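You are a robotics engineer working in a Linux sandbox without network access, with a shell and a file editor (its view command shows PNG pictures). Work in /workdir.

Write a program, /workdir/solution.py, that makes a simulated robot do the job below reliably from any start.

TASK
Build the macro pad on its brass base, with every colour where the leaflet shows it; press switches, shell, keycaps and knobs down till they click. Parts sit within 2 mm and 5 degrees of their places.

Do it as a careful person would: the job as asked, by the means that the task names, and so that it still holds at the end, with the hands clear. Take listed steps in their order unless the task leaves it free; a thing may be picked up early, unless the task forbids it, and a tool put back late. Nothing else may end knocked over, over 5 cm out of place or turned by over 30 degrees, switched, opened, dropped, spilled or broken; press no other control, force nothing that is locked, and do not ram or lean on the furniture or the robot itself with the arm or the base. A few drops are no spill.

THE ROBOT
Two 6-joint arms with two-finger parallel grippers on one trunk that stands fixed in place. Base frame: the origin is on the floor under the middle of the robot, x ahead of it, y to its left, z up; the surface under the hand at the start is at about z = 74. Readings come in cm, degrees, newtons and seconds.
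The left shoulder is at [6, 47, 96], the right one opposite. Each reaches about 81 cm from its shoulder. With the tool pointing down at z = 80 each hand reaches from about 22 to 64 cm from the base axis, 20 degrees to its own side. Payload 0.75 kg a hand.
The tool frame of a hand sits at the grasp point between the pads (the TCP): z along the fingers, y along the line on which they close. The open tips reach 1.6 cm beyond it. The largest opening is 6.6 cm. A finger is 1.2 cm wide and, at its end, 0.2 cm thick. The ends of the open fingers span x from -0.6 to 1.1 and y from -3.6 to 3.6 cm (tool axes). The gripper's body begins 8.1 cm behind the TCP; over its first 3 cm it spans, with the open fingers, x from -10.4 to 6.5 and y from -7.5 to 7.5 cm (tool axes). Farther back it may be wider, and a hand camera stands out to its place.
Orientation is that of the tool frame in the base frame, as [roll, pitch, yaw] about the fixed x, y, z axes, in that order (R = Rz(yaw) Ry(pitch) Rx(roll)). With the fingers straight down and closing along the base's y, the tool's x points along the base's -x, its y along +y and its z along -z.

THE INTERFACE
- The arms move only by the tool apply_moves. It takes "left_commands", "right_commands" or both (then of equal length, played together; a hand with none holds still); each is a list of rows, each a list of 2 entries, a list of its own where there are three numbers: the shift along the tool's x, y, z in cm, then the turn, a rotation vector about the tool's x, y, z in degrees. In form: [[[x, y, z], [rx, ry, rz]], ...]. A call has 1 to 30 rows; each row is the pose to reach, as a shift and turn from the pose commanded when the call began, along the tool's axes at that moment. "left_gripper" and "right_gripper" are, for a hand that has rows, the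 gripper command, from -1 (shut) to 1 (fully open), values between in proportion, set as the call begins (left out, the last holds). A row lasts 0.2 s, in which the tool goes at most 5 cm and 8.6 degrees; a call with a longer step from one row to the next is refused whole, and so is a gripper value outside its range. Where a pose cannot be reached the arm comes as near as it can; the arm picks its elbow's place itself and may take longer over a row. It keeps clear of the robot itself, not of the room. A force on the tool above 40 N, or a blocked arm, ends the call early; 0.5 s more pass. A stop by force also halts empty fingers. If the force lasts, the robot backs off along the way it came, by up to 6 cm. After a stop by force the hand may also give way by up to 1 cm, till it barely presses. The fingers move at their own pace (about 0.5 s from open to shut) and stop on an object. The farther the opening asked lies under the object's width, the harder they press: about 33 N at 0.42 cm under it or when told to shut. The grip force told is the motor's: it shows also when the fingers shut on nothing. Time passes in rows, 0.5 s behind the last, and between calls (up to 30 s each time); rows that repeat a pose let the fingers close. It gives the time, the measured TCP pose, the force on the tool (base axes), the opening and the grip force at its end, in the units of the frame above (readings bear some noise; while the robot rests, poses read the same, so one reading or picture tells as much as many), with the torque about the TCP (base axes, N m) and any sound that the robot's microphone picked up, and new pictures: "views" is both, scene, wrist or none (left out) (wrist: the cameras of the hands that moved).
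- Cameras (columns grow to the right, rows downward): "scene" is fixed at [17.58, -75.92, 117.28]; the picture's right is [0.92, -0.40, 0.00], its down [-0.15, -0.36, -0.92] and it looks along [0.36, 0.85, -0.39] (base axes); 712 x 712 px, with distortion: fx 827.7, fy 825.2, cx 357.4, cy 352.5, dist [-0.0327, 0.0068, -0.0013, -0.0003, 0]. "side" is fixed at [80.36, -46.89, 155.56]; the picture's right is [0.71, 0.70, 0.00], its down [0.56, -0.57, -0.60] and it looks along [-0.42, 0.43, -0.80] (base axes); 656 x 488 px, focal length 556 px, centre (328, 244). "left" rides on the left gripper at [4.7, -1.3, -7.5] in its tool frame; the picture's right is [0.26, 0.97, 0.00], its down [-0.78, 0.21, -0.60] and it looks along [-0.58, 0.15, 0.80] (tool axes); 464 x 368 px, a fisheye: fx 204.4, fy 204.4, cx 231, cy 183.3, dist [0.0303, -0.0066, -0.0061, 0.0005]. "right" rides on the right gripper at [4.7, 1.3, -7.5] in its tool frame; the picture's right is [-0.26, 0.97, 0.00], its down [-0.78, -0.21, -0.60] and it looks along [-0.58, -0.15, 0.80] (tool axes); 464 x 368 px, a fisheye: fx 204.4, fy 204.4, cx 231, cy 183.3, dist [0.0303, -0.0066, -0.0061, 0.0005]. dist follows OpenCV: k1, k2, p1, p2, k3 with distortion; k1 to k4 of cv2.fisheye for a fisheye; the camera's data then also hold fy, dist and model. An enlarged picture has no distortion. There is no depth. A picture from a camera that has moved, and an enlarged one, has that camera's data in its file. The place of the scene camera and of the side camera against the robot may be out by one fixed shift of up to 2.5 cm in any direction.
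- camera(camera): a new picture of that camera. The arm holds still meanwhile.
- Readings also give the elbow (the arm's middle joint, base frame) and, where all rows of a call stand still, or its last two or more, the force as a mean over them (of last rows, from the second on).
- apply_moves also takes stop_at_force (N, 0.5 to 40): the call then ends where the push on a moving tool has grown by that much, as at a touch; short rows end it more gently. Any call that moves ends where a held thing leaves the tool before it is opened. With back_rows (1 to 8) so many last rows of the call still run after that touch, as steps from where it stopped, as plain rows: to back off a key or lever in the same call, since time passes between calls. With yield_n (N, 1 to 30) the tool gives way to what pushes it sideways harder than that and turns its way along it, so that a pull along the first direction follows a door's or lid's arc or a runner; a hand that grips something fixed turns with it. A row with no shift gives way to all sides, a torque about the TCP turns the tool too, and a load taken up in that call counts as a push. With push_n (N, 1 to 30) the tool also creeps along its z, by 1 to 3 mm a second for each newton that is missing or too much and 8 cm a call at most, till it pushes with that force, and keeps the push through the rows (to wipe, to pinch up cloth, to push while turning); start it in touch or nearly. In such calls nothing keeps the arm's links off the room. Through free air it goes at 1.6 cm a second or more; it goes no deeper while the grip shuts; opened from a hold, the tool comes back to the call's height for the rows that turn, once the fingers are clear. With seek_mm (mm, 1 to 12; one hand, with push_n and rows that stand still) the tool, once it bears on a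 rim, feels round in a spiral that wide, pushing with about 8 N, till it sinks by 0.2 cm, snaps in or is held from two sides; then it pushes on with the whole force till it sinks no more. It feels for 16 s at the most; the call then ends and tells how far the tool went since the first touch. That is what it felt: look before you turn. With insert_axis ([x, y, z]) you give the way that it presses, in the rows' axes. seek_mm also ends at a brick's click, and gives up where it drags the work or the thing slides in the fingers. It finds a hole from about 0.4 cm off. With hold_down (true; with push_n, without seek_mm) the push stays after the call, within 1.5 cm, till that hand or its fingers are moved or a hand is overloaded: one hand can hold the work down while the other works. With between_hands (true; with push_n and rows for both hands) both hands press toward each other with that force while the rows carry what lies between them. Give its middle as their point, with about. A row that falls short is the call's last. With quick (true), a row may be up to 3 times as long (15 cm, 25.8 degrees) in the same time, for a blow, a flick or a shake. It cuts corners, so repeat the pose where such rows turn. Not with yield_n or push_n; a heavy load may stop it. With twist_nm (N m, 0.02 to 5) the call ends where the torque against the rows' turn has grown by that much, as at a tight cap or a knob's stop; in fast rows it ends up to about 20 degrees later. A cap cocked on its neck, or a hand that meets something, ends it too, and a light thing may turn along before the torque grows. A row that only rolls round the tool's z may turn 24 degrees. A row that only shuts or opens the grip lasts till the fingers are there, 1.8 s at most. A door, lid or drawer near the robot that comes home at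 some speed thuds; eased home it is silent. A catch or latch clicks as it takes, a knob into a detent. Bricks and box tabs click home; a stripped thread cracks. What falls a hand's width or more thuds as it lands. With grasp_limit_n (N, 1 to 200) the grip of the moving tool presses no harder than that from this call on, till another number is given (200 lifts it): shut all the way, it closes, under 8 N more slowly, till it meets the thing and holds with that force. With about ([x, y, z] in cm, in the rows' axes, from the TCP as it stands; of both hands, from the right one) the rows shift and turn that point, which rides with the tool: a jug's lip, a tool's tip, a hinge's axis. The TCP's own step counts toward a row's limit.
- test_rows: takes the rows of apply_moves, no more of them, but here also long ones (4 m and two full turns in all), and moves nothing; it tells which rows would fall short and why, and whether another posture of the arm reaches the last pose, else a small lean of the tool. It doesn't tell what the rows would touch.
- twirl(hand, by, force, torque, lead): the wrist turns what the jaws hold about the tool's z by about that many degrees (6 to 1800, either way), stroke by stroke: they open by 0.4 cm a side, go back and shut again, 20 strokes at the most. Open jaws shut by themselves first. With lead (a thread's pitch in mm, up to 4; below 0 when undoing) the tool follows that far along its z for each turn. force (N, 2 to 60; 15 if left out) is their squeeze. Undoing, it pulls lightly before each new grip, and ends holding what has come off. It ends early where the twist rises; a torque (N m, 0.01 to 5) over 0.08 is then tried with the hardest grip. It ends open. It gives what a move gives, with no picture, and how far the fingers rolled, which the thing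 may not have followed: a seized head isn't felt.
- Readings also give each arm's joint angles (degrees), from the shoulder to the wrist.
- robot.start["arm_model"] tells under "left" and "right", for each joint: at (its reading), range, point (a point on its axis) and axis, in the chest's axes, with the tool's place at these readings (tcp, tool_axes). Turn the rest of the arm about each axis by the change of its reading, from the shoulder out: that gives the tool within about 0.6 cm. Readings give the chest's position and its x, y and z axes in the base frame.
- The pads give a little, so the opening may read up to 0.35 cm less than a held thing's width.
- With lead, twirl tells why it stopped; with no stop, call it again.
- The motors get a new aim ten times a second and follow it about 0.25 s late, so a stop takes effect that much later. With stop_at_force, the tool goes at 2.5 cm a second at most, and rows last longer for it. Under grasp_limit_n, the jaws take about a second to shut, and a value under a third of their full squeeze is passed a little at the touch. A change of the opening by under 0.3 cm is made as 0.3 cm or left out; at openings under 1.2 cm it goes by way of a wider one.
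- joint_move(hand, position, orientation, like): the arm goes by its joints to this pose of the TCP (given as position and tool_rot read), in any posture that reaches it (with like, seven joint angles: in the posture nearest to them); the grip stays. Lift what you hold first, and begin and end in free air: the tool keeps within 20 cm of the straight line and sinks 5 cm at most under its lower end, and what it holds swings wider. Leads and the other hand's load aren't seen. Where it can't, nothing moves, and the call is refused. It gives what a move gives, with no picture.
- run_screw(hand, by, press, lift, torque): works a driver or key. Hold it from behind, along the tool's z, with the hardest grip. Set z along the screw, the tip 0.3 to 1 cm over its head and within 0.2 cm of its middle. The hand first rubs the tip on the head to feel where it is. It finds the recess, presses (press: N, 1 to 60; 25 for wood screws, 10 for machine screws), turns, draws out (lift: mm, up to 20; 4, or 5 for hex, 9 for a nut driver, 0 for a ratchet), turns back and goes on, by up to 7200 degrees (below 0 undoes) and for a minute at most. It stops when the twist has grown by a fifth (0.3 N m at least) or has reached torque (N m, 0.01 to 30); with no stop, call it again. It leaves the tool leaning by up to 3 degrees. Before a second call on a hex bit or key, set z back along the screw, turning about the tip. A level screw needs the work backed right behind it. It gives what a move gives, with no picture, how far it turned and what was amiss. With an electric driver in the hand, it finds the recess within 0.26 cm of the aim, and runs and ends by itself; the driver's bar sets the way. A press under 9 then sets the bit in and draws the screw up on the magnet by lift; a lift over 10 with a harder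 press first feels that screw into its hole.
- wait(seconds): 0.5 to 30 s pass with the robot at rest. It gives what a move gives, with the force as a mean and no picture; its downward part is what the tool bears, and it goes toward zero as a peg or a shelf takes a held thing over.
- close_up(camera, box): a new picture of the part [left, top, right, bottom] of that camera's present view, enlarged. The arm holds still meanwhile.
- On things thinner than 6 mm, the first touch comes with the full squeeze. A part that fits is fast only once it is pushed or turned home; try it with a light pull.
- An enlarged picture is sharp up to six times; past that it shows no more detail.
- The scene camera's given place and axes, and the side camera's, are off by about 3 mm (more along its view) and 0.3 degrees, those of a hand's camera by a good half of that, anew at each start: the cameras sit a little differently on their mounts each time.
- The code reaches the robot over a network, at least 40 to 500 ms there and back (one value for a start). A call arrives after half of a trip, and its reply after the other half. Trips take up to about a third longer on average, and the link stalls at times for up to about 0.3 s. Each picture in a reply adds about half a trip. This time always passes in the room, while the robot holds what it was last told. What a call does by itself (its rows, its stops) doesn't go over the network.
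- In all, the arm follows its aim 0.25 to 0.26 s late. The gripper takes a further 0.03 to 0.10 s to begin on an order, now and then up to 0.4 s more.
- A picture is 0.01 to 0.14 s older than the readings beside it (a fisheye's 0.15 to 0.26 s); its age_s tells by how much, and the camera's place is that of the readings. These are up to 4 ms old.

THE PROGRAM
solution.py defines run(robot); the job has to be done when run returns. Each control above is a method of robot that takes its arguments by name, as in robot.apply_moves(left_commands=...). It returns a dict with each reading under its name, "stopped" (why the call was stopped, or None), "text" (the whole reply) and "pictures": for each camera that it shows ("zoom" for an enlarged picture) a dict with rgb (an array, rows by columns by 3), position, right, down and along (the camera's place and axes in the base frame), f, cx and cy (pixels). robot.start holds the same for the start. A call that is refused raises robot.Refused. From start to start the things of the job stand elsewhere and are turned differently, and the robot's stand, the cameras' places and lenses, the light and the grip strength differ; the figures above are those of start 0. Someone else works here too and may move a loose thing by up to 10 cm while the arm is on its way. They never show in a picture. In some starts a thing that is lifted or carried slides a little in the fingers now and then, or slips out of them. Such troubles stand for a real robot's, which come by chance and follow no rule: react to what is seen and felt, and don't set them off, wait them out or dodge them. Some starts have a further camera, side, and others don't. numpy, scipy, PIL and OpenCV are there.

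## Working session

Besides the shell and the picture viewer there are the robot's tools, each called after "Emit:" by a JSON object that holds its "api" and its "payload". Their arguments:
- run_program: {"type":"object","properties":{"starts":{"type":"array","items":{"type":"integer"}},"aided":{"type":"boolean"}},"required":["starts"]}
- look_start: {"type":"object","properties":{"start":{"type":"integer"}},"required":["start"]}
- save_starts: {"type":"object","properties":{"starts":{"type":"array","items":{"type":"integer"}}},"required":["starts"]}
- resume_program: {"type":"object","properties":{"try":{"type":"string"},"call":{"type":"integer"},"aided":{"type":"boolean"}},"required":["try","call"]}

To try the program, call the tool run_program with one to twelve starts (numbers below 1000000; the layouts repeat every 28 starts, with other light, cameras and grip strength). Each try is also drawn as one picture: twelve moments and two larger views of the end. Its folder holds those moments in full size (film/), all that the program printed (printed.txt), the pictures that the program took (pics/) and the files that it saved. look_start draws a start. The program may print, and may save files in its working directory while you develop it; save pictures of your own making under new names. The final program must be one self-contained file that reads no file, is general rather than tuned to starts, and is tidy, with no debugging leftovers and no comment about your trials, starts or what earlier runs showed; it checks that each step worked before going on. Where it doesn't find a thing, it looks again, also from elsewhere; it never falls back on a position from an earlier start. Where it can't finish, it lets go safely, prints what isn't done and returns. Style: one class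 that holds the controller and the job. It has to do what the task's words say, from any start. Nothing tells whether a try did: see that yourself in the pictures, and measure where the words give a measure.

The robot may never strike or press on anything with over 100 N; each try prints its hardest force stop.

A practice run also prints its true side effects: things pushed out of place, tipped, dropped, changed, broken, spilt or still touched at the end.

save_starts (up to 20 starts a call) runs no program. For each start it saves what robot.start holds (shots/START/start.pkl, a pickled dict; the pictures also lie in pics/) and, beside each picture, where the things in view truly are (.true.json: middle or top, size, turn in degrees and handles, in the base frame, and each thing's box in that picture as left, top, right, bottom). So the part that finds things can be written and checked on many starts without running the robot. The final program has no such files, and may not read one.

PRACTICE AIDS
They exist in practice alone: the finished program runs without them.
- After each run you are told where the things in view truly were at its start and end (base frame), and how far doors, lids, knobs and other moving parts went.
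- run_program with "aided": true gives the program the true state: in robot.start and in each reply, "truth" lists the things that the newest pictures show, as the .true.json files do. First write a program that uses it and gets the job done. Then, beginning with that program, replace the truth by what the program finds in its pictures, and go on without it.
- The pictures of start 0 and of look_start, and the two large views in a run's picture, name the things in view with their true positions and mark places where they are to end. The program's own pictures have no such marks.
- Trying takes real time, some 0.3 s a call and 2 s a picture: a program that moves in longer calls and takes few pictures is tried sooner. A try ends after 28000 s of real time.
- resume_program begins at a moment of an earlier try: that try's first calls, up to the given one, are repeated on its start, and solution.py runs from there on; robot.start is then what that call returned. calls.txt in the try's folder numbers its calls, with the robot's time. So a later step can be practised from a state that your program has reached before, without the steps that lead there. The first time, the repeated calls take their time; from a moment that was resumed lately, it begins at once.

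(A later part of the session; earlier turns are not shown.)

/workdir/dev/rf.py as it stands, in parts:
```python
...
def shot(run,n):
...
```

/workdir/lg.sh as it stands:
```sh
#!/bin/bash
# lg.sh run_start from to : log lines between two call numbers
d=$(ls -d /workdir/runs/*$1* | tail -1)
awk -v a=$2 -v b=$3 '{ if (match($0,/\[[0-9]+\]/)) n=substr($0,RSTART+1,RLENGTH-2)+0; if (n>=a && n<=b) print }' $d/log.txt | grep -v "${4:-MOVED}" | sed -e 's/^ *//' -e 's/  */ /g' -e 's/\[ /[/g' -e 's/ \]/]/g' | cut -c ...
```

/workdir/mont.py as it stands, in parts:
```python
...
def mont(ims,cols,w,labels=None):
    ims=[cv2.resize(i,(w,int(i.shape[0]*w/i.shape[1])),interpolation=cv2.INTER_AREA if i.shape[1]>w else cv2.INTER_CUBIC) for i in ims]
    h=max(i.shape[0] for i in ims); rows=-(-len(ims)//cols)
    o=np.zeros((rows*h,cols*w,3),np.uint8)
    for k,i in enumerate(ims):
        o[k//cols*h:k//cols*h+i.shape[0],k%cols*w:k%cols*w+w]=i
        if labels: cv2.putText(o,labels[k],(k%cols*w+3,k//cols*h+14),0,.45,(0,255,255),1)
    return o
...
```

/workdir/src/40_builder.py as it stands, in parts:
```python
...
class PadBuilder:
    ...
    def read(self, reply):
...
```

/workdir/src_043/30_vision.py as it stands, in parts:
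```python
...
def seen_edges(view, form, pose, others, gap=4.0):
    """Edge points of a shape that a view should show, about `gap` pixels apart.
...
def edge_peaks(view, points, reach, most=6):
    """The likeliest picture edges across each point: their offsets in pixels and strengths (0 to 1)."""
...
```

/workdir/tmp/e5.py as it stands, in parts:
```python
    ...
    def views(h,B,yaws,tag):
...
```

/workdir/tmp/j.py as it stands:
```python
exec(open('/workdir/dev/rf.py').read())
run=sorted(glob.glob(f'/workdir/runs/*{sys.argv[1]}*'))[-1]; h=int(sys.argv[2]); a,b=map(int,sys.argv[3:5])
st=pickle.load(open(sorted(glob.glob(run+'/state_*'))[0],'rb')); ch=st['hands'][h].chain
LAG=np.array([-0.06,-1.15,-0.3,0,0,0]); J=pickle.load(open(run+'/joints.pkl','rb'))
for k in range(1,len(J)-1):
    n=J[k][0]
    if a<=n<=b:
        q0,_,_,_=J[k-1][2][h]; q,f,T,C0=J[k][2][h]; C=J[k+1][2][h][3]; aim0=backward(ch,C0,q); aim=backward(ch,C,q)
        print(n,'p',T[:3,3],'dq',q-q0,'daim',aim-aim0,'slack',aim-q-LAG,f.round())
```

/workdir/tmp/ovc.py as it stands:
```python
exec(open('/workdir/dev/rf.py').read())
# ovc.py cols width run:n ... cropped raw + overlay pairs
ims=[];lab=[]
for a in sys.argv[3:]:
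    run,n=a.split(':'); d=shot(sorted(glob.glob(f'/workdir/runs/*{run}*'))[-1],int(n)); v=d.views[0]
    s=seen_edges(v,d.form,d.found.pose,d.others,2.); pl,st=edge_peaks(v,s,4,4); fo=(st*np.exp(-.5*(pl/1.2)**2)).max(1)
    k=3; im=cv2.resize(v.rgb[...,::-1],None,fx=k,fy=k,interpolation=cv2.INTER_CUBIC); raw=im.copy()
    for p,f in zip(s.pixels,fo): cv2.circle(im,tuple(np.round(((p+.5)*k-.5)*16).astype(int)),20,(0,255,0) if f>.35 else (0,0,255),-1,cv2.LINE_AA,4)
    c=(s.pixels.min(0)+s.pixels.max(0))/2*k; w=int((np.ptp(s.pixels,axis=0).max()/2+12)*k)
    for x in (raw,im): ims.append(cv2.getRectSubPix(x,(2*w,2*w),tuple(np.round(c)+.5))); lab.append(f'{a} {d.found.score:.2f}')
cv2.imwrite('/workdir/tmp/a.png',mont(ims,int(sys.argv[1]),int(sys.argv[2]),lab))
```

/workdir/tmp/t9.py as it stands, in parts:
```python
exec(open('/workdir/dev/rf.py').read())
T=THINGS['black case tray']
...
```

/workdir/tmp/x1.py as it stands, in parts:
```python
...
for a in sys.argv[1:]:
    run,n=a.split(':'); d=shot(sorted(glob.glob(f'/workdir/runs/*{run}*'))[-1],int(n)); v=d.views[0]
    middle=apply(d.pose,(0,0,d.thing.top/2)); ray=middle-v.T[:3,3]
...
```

```bash
cd /workdir; ./lg.sh 043_start251 334 374 "err " | cut -c1-150; python3 -W ignore tmp/j.py 043_start251 1 343 368 | sed 's/  */ /g'| cut -c1-170;  V=1 python3 -W ignore tmp/fs.py switch 043_start251; python3 -W ignore tmp/fs.py switch 043
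```

```text
[334] v107 measure_grip teal switch [54.27 -32.19 77.53 -0.18 0.7 -86.82] d [0. 0.08 -0. 0.37 0.03 0.43] 0.44 e93 0.1s 
[334] > insert right teal switch
[336] v108 measure_grip teal switch [28.39 3.19 78.67 -2.07 0.6 -89.9] d [-0. 0. -0.06 -1.2 0.4 0.36] 0.44 e95 0.1s 
[338] v109 measure brass base [28.43 -2.88 73.97 0. -0.18 -90.24] d [0.1 0.02 -0.02 0.01 -0.15 0.21] 0.67 e754 0.1s 
[338] v110 measure brass base [28.43 -2.88 73.96 0.05 -0.28 -90.22] d [0. 0. -0.01 0.05 -0.11 0.02] 0.67 e758 1.1s 
[342] lower 4 (1.7000000000000002, 0.12) [-0.07 -0. 1.5 -1.85 0.87 -0.04] [2.2 3.2 0.7] 1.49
[343] v111 measure_grip teal switch [28.25 3.35 77.15 -2.02 0.87 -90.83] d [-0. -0. -0. -0.16 0.02 -0.1] 0.43 e86 0.1s 
[345] v112 measure brass base [28.36 -2.9 74.01 0.08 -0.12 -90.73] d [0.03 0. 0.02 0.09 -0.1 -0.01] 0.65 e685 0.1s 
[351] lower 6 (0.9, 0.04) [0.14 -0.02 0.65 -1.88 0.76 0.06] [-2.8 -4. 0.5] 1.49
[356] lower 4 (0.9, 0.04) [0.01 0.04 0.93 -1.57 0.65 -0.13] [-0.8 -1.6 0.3] 1.49
[364] lower 8 (0.15, 0.2, 0.5, 0.16) [0.14 -0.04 0.33 -2.17 0.86 -0.05] [-1.6 -3.4 6.4] 1.49
[364] > stir right
[366] v113 measure_grip teal switch [28.52 3.03 75.1 -4.96 1.51 -90.63] d [0.04 -0.22 -0.61 -2.77 0.68 0.2] 0.27 e10 0.2s NO
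[366] v114 measure_grip teal switch [28.48 3.12 75.97 -15.61 1.75 -90.4] d [-0. -0.13 0.26 -13.42 0.98 0.35] 0.49 e119 0.3s 
[368] lower 2 (0.15, 0.2, 0.5, 0.16) [0.35 0.24 0.3 -11.17 4.93 -0.04] [-3.4 -9. 12.7] 1.49
[368] > let_go right
[373] v115 measure brass base [28.38 -2.86 74.05 -0.02 0.62 -90.72] d [0.05 0.04 0.06 -0.01 0.64 0.03] 0.50 e512 0.5s 
[374] v116 measure teal switch [28.5 2.7 76.16 -10.52 1.38 -90.51] d [-0.05 -0.63 0.14 0.67 -3.47 0.57] 0.27 e10 0.4s NO
[374] v117 measure teal switch [28.43 2.88 76.25 13.04 0.46 -91.05] d [-0.08 0.18 0.09 23.55 -0.91 -0.55] 0.30 e25 0.8s NO
SITS False [0. 0. -0.16 0.] 22
[374] TROUBLE in assemble: the teal switch doesn't lie in its place
[374] > recover
== assemble teal switch: call 377 t 611
346 p [28.23 3.39 78.97] dq [-0.02 0.16 0.18 -0.08 -0.69 -0.12] daim [-0.05 0.66 -0. 0.04 -0.67 -0.14] slack [-0.06 0.68 -0.25 0.03 0.18 -0.13] [0. 2. 1.]
347 p [28.21 3.34 78.65] dq [ 0. 0.43 -0.18 -0.02 0.07 0.11] daim [-0.01 0.29 -0. -0.01 -0.38 -0.05] slack [-0.07 0.54 -0.07 0.04 -0.27 -0.29] [-2. -4. 0.]
348 p [28.19 3.38 78.68] dq [ 0.02 -0.03 0. 0.04 -0.06 -0.19] daim [-0.01 -0.24 0. 0.01 0.1 -0.03] slack [-0.11 0.33 -0.07 0.02 -0.11 -0.13] [-1. -0. 2.]
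349 p [28.21 3.38 78.63] dq [-0.06 0.02 0.06 0.14 -0.13 -0.22] daim [-0.02 -0.03 0. 0.01 0. -0.06] slack [-0.06 0.28 -0.13 -0.1 0.02 0.03] [-0. -2. 0.]
350 p [28.27 3.4 78.4 ] dq [-0.01 0.09 0.28 -0.11 -0.64 0.11] daim [-0.02 -0. 0. 0.01 -0.08 -0.01] slack [-0.07 0.18 -0.41 0.02 0.58 -0.09] [0. 3. 0.]
351 p [28.37 3.3 78.39] dq [-0.11 0.05 -0.07 -0.08 0.21 -0.07] daim [ 0.01 -0. 0. -0.02 -0.41 0.04] slack [ 0.04 0.14 -0.33 0.08 -0.05 0.02] [-3. -4. 0.]
352 p [28.28 3.1 79.09] dq [-0. -0.71 -0.01 -0.02 1.27 -0.05] daim [-0. -2.47 -0.27 -0.07 1.71 0.23] slack [ 0.04 -1.63 -0.59 0.03 0.39 0.3 ] [-1. -0. -2.]
353 p [28.26 3.57 79.14] dq [ 0.2 0.16 -0.44 0.07 -0.68 0.15] daim [ 0.02 2.46 0. 0.08 -1.21 -0.23] slack [-0.14 0.67 -0.15 0.04 -0.14 -0.08] [-2. -4. 1.]
354 p [28.26 3.41 78.68] dq [-0.16 -0.02 0.99 0.29 -1.07 -0.21] daim [-0.01 -0.37 0.81 0.02 -0.62 0. ] slack [ 0.01 0.32 -0.33 -0.23 0.32 0.13] [ 0. -1. 1.]
355 p [28.31 3.37 78.67] dq [ 0.03 0.06 -0.1 -0.28 0.15 0.24] daim [-0.01 -0.02 0. -0. -0.1 0.03] slack [-0.03 0.24 -0.22 0.05 0.07 -0.08] [0. 1. 1.]
356 p [28.24 3.36 78.67] dq [ 0.07 -0.02 0.03 -0.04 0.07 0.19] daim [ 0.03 -0. 0. -0.05 0.1 0.06] slack [-0.07 0.26 -0.26 0.03 0.1 -0.21] [-1. -2. 0.]
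357 p [28.27 3.41 78.6 ] dq [-0.02 0.13 -0.12 0.04 -0.1 -0.24] daim [-0. 0.45 0. 0.01 -0.16 -0.02] slack [-0.06 0.57 -0.14 0. 0.04 0.01] [0. 1. 1.]
358 p [28.24 3.34 78.45] dq [-0.01 0.14 0.04 0.02 0.04 0.18] daim [-0. 0.15 0. 0.01 0.04 -0.07] slack [-0.05 0.59 -0.18 -0.01 0.04 -0.24] [-3. -6. 1.]
359 p [28.3 3.29 78.22] dq [-0.05 0.32 -0.16 -0.08 0.03 -0.02] daim [-0. 0.15 -0. 0.01 -0.16 0.04] slack [-0. 0.42 -0.01 0.08 -0.14 -0.17] [-3. -6. 1.]
360 p [28.33 3.34 78.2 ] dq [ 0.01 0.23 -0.42 -0.04 0.28 0.03] daim [-0. 0.28 0. -0.02 -0.03 0. ] slack [-0.01 0.47 0.41 0.11 -0.46 -0.2 ] [-2. -7. 2.]
361 p [28.32 3.19 78.14] dq [-0.05 -0.01 0.16 -0.02 0.17 -0.03] daim [ 0. 0.23 -0. -0.02 0.41 0.02] slack [ 0.04 0.72 0.25 0.11 -0.22 -0.15] [2. 1. 9.]
362 p [28.34 3.23 78.09] dq [-0.01 0.08 -0.05 0.04 -0.12 -0.03] daim [-0.01 0.15 0. 0. -0.18 -0.02] slack [ 0.05 0.79 0.3 0.08 -0.28 -0.13] [-2. -4. 4.]
363 p [28.38 3.28 78.08] dq [-0.06 0.11 -0.21 0.13 0.04 -0.21] daim [-0. 0.15 0. 0.01 -0.01 -0.01] slack [ 0.11 0.83 0.51 -0.05 -0.33 0.07] [ 1. -0. 7.]
364 p [28.37 3.28 78.07] dq [ 0.06 0.04 -0.07 -0.14 0.08 0.11] daim [-0.02 0.15 -0. 0.04 0.19 -0.05] slack [ 0.03 0.93 0.58 0.13 -0.22 -0.09] [-2. -3. 6.]
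365 p [28.39 3.21 77.79] dq [-0.05 0.13 0.31 0.01 -0.45 0.03] daim [-0. -0. 0. 0. -0. -0.] slack [ 0.08 0.8 0.27 0.12 0.23 -0.13] [-1. -2. 3.]
367 p [28.51 3.31 77.77] dq [-1.24 -0.91 1.99 3.54 -2.55 -2.28] daim [-1.28 -0.5 1.95 3.61 -3.48 -2.57] slack [ 0.04 1.21 0.23 0.2 -0.7 -0.42] [ -4. -10. 10.]
368 p [28.56 3.28 77.82] dq [-0.55 -0.94 1.88 1.58 -2.01 -1.13] daim [-0.52 -0.91 1.97 1.64 -2.14 -1.17] slack [ 0.07 1.24 0.32 0.26 -0.83 -0.46] [-3. -9. 13.]
251 teal  0.06  0.02 0.70  1 |  0.04  0.01 0.67  0 |  0.03  0.02 0.53  2 | -0.02  0.04 0.49  5 | -0.01  0.05 0.48  8 |  0.07  0.13 0.27  4 |  0.06  0.11 0.27  1 |  0.05  0.12 0.27  3
251 teal  0.02  0.06 0.93  0 |  0.05  0.11 0.85  1 |  0.01  0.03 0.71  1 |  0.07 -0.02 0.48  1 |  0.10  0.03 0.46  2 |  0.09 -0.13 0.40  9 |  0.11 -0.09 0.35  4 |  0.15 -0.04 0.34  7 |  0.14 -0.04 0.33  6
251 teal  0.04  0.05 0.94  1 |  0.00 -0.05 0.64  1 |  0.04  0.01 0.61  1 |  0.04 -0.02 0.41  2 |  0.07  0.00 0.39 10 |  0.06  0.00 0.39  6
251 teal  0.04 -0.01 0.83  1 |  0.03  0.02 0.65  0 |  0.14  0.26 0.52  1 |  0.07  0.12 0.48  8 |  0.07  0.12 0.48  9 |  0.08  0.12 0.49  8
251 teal  0.03 -0.02 0.75 -0 |  0.05 -0.06 0.55  8 |  0.05 -0.05 0.52  7 |  0.06 -0.03 0.52  7
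ok 0 1 [0.06 0.02 0.7 ] [0. 0. 0.]
ok 1 1 [0.04 0.01 0.67] [0. 0. 0.]
ok 2 1 [0.03 0.02 0.53] [0. 0. 0.]
stall 0 4 [0.03 0.02 0.86] [0.01 0.03 0.08]
stall 1 4 [0.03 0.01 0.67] [0.02 0.07 0.11]
stall 2 4 [0.06 0.06 0.59] [0.05 0.12 0.08]
ok 0 31 [0.01 0.03 0.83] [0.03 0.03 0.09]
ok 1 31 [0.02 0.03 0.7 ] [0.05 0.06 0.13]
ok 2 31 [0.02 0.01 0.56] [0.05 0.06 0.14]
stall 0 34 [0.01 0.02 0.87] [0.03 0.03 0.07]
stall 1 34 [0.03 0.01 0.73] [0.05 0.08 0.14]
stall 2 34 [0.03 0.02 0.64] [0.06 0.07 0.14]
```

```bash
cd /workdir; python3 -W ignore tmp/ovc.py 4 320 043_start251:111 043_start251:114 043_start251:120 043_start251:139 043_start251:150 043_start251:152
```

```text
(no output)
```

View /workdir/tmp/a.png

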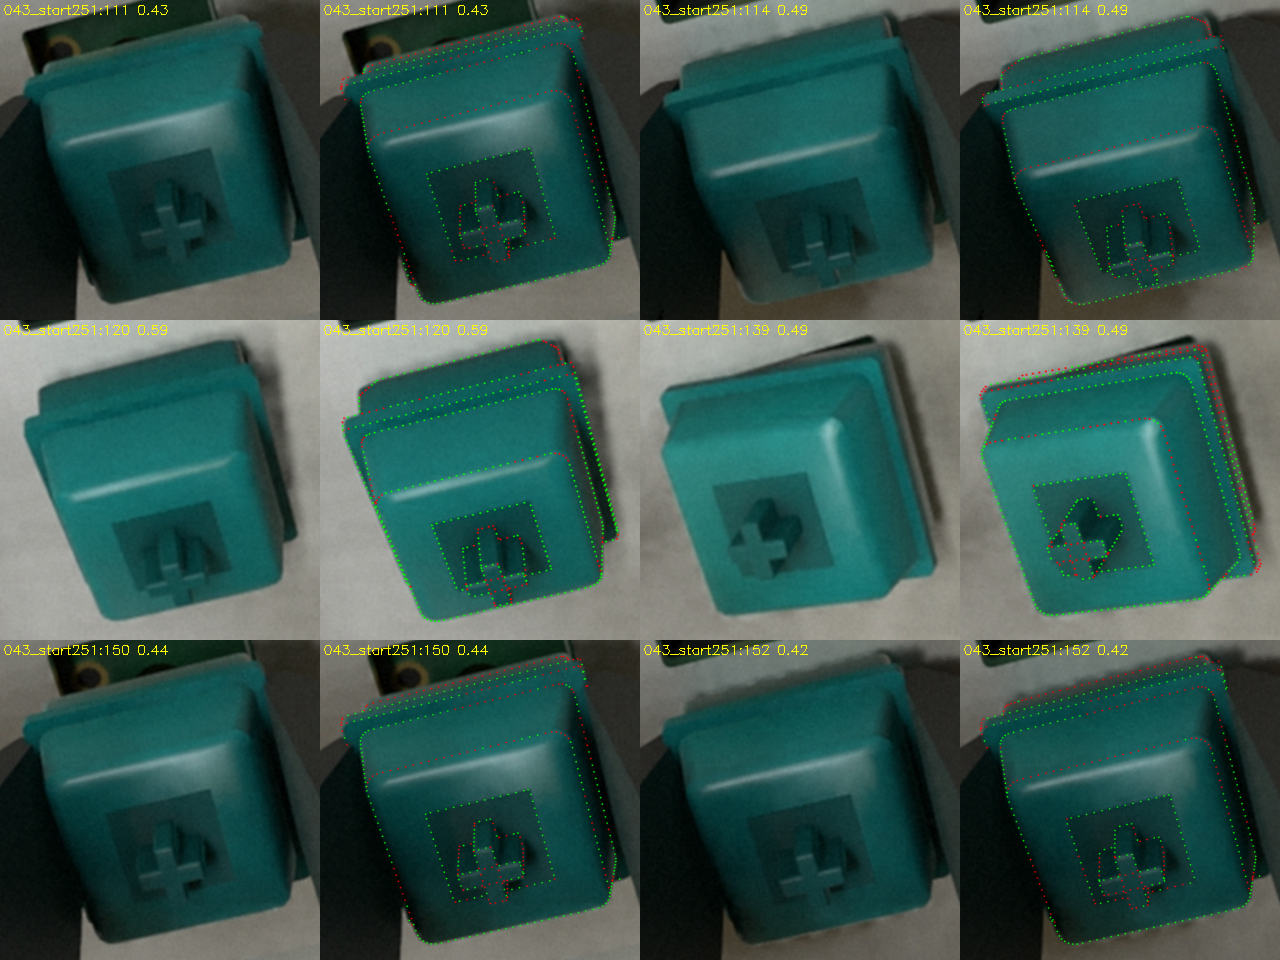

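```bash
cd /workdir; cat > tmp/h1.py <<'E'
exec(open('/workdir/dev/rf.py').read())
ims=[];lab=[]
for a in sys.argv[2:]:
    run,n=a.split(':'); d=shot(sorted(glob.glob(f'/workdir/runs/*{run}*'))[-1],int(n))
    for v in d.views[:1] if sys.argv[1]=='1' else d.views:
        s=seen_edges(v,d.form,d.found.pose,d.others,4.); pl,st=edge_peaks(v,s,4,4); fo=(st*np.exp(-.5*(pl/1.2)**2)).max(1)
        k=1.4; im=cv2.resize(v.rgb[...,::-1],None,fx=k,fy=k,interpolation=cv2.INTER_CUBIC)
        for p,f in zip(s.pixels,fo): cv2.circle(im,tuple(np.round(((p+.5)*k-.5)*16).astype(int)),12,(0,255,0) if f>.35 else (0,0,255),-1,cv2.LINE_AA,4)
        ims.append(im); lab.append(a)
cv2.imwrite('/workdir/tmp/a.png',mont(ims,2,650,lab))
E
python3 -W ignore tmp/h1.py 0 043_start251:112 043_start251:167
```

```text
(no output)
```

View /workdir/tmp/a.png

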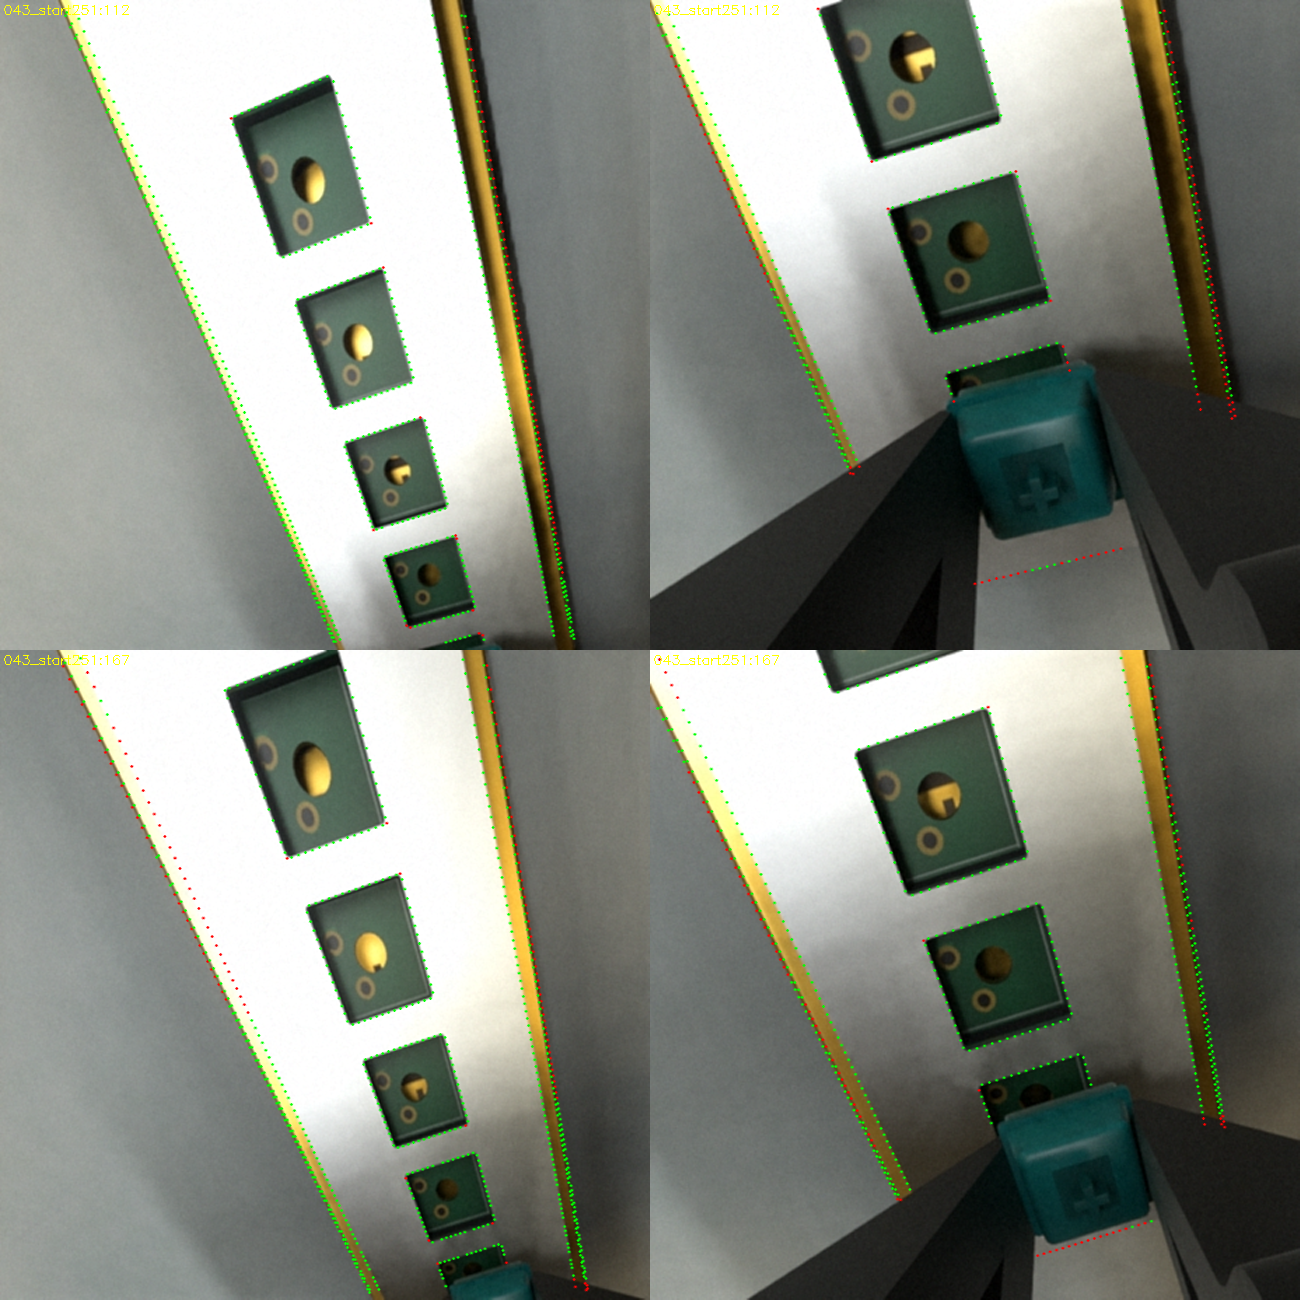

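```bash
cd /workdir && wc -l src/*.py && cat build.sh
```

```text
   10 src/00_head.py
  184 src/10_geometry.py
  144 src/20_parts.py
  286 src/30_vision.py
   76 src/35_arm.py
 1016 src/40_builder.py
    2 src/50_run.py
 1718 total
#!/bin/bash
# build.sh [extra files] -> solution.py
cd /workdir; for f in src/[0-4]*.py; do cat $f | sed -e :a -e '/^\n*$/{$d;N;ba' -e '}'; echo; echo; done > solution.py; cat "$@" >> solution.py; python3 -m py_compile solution.py
```

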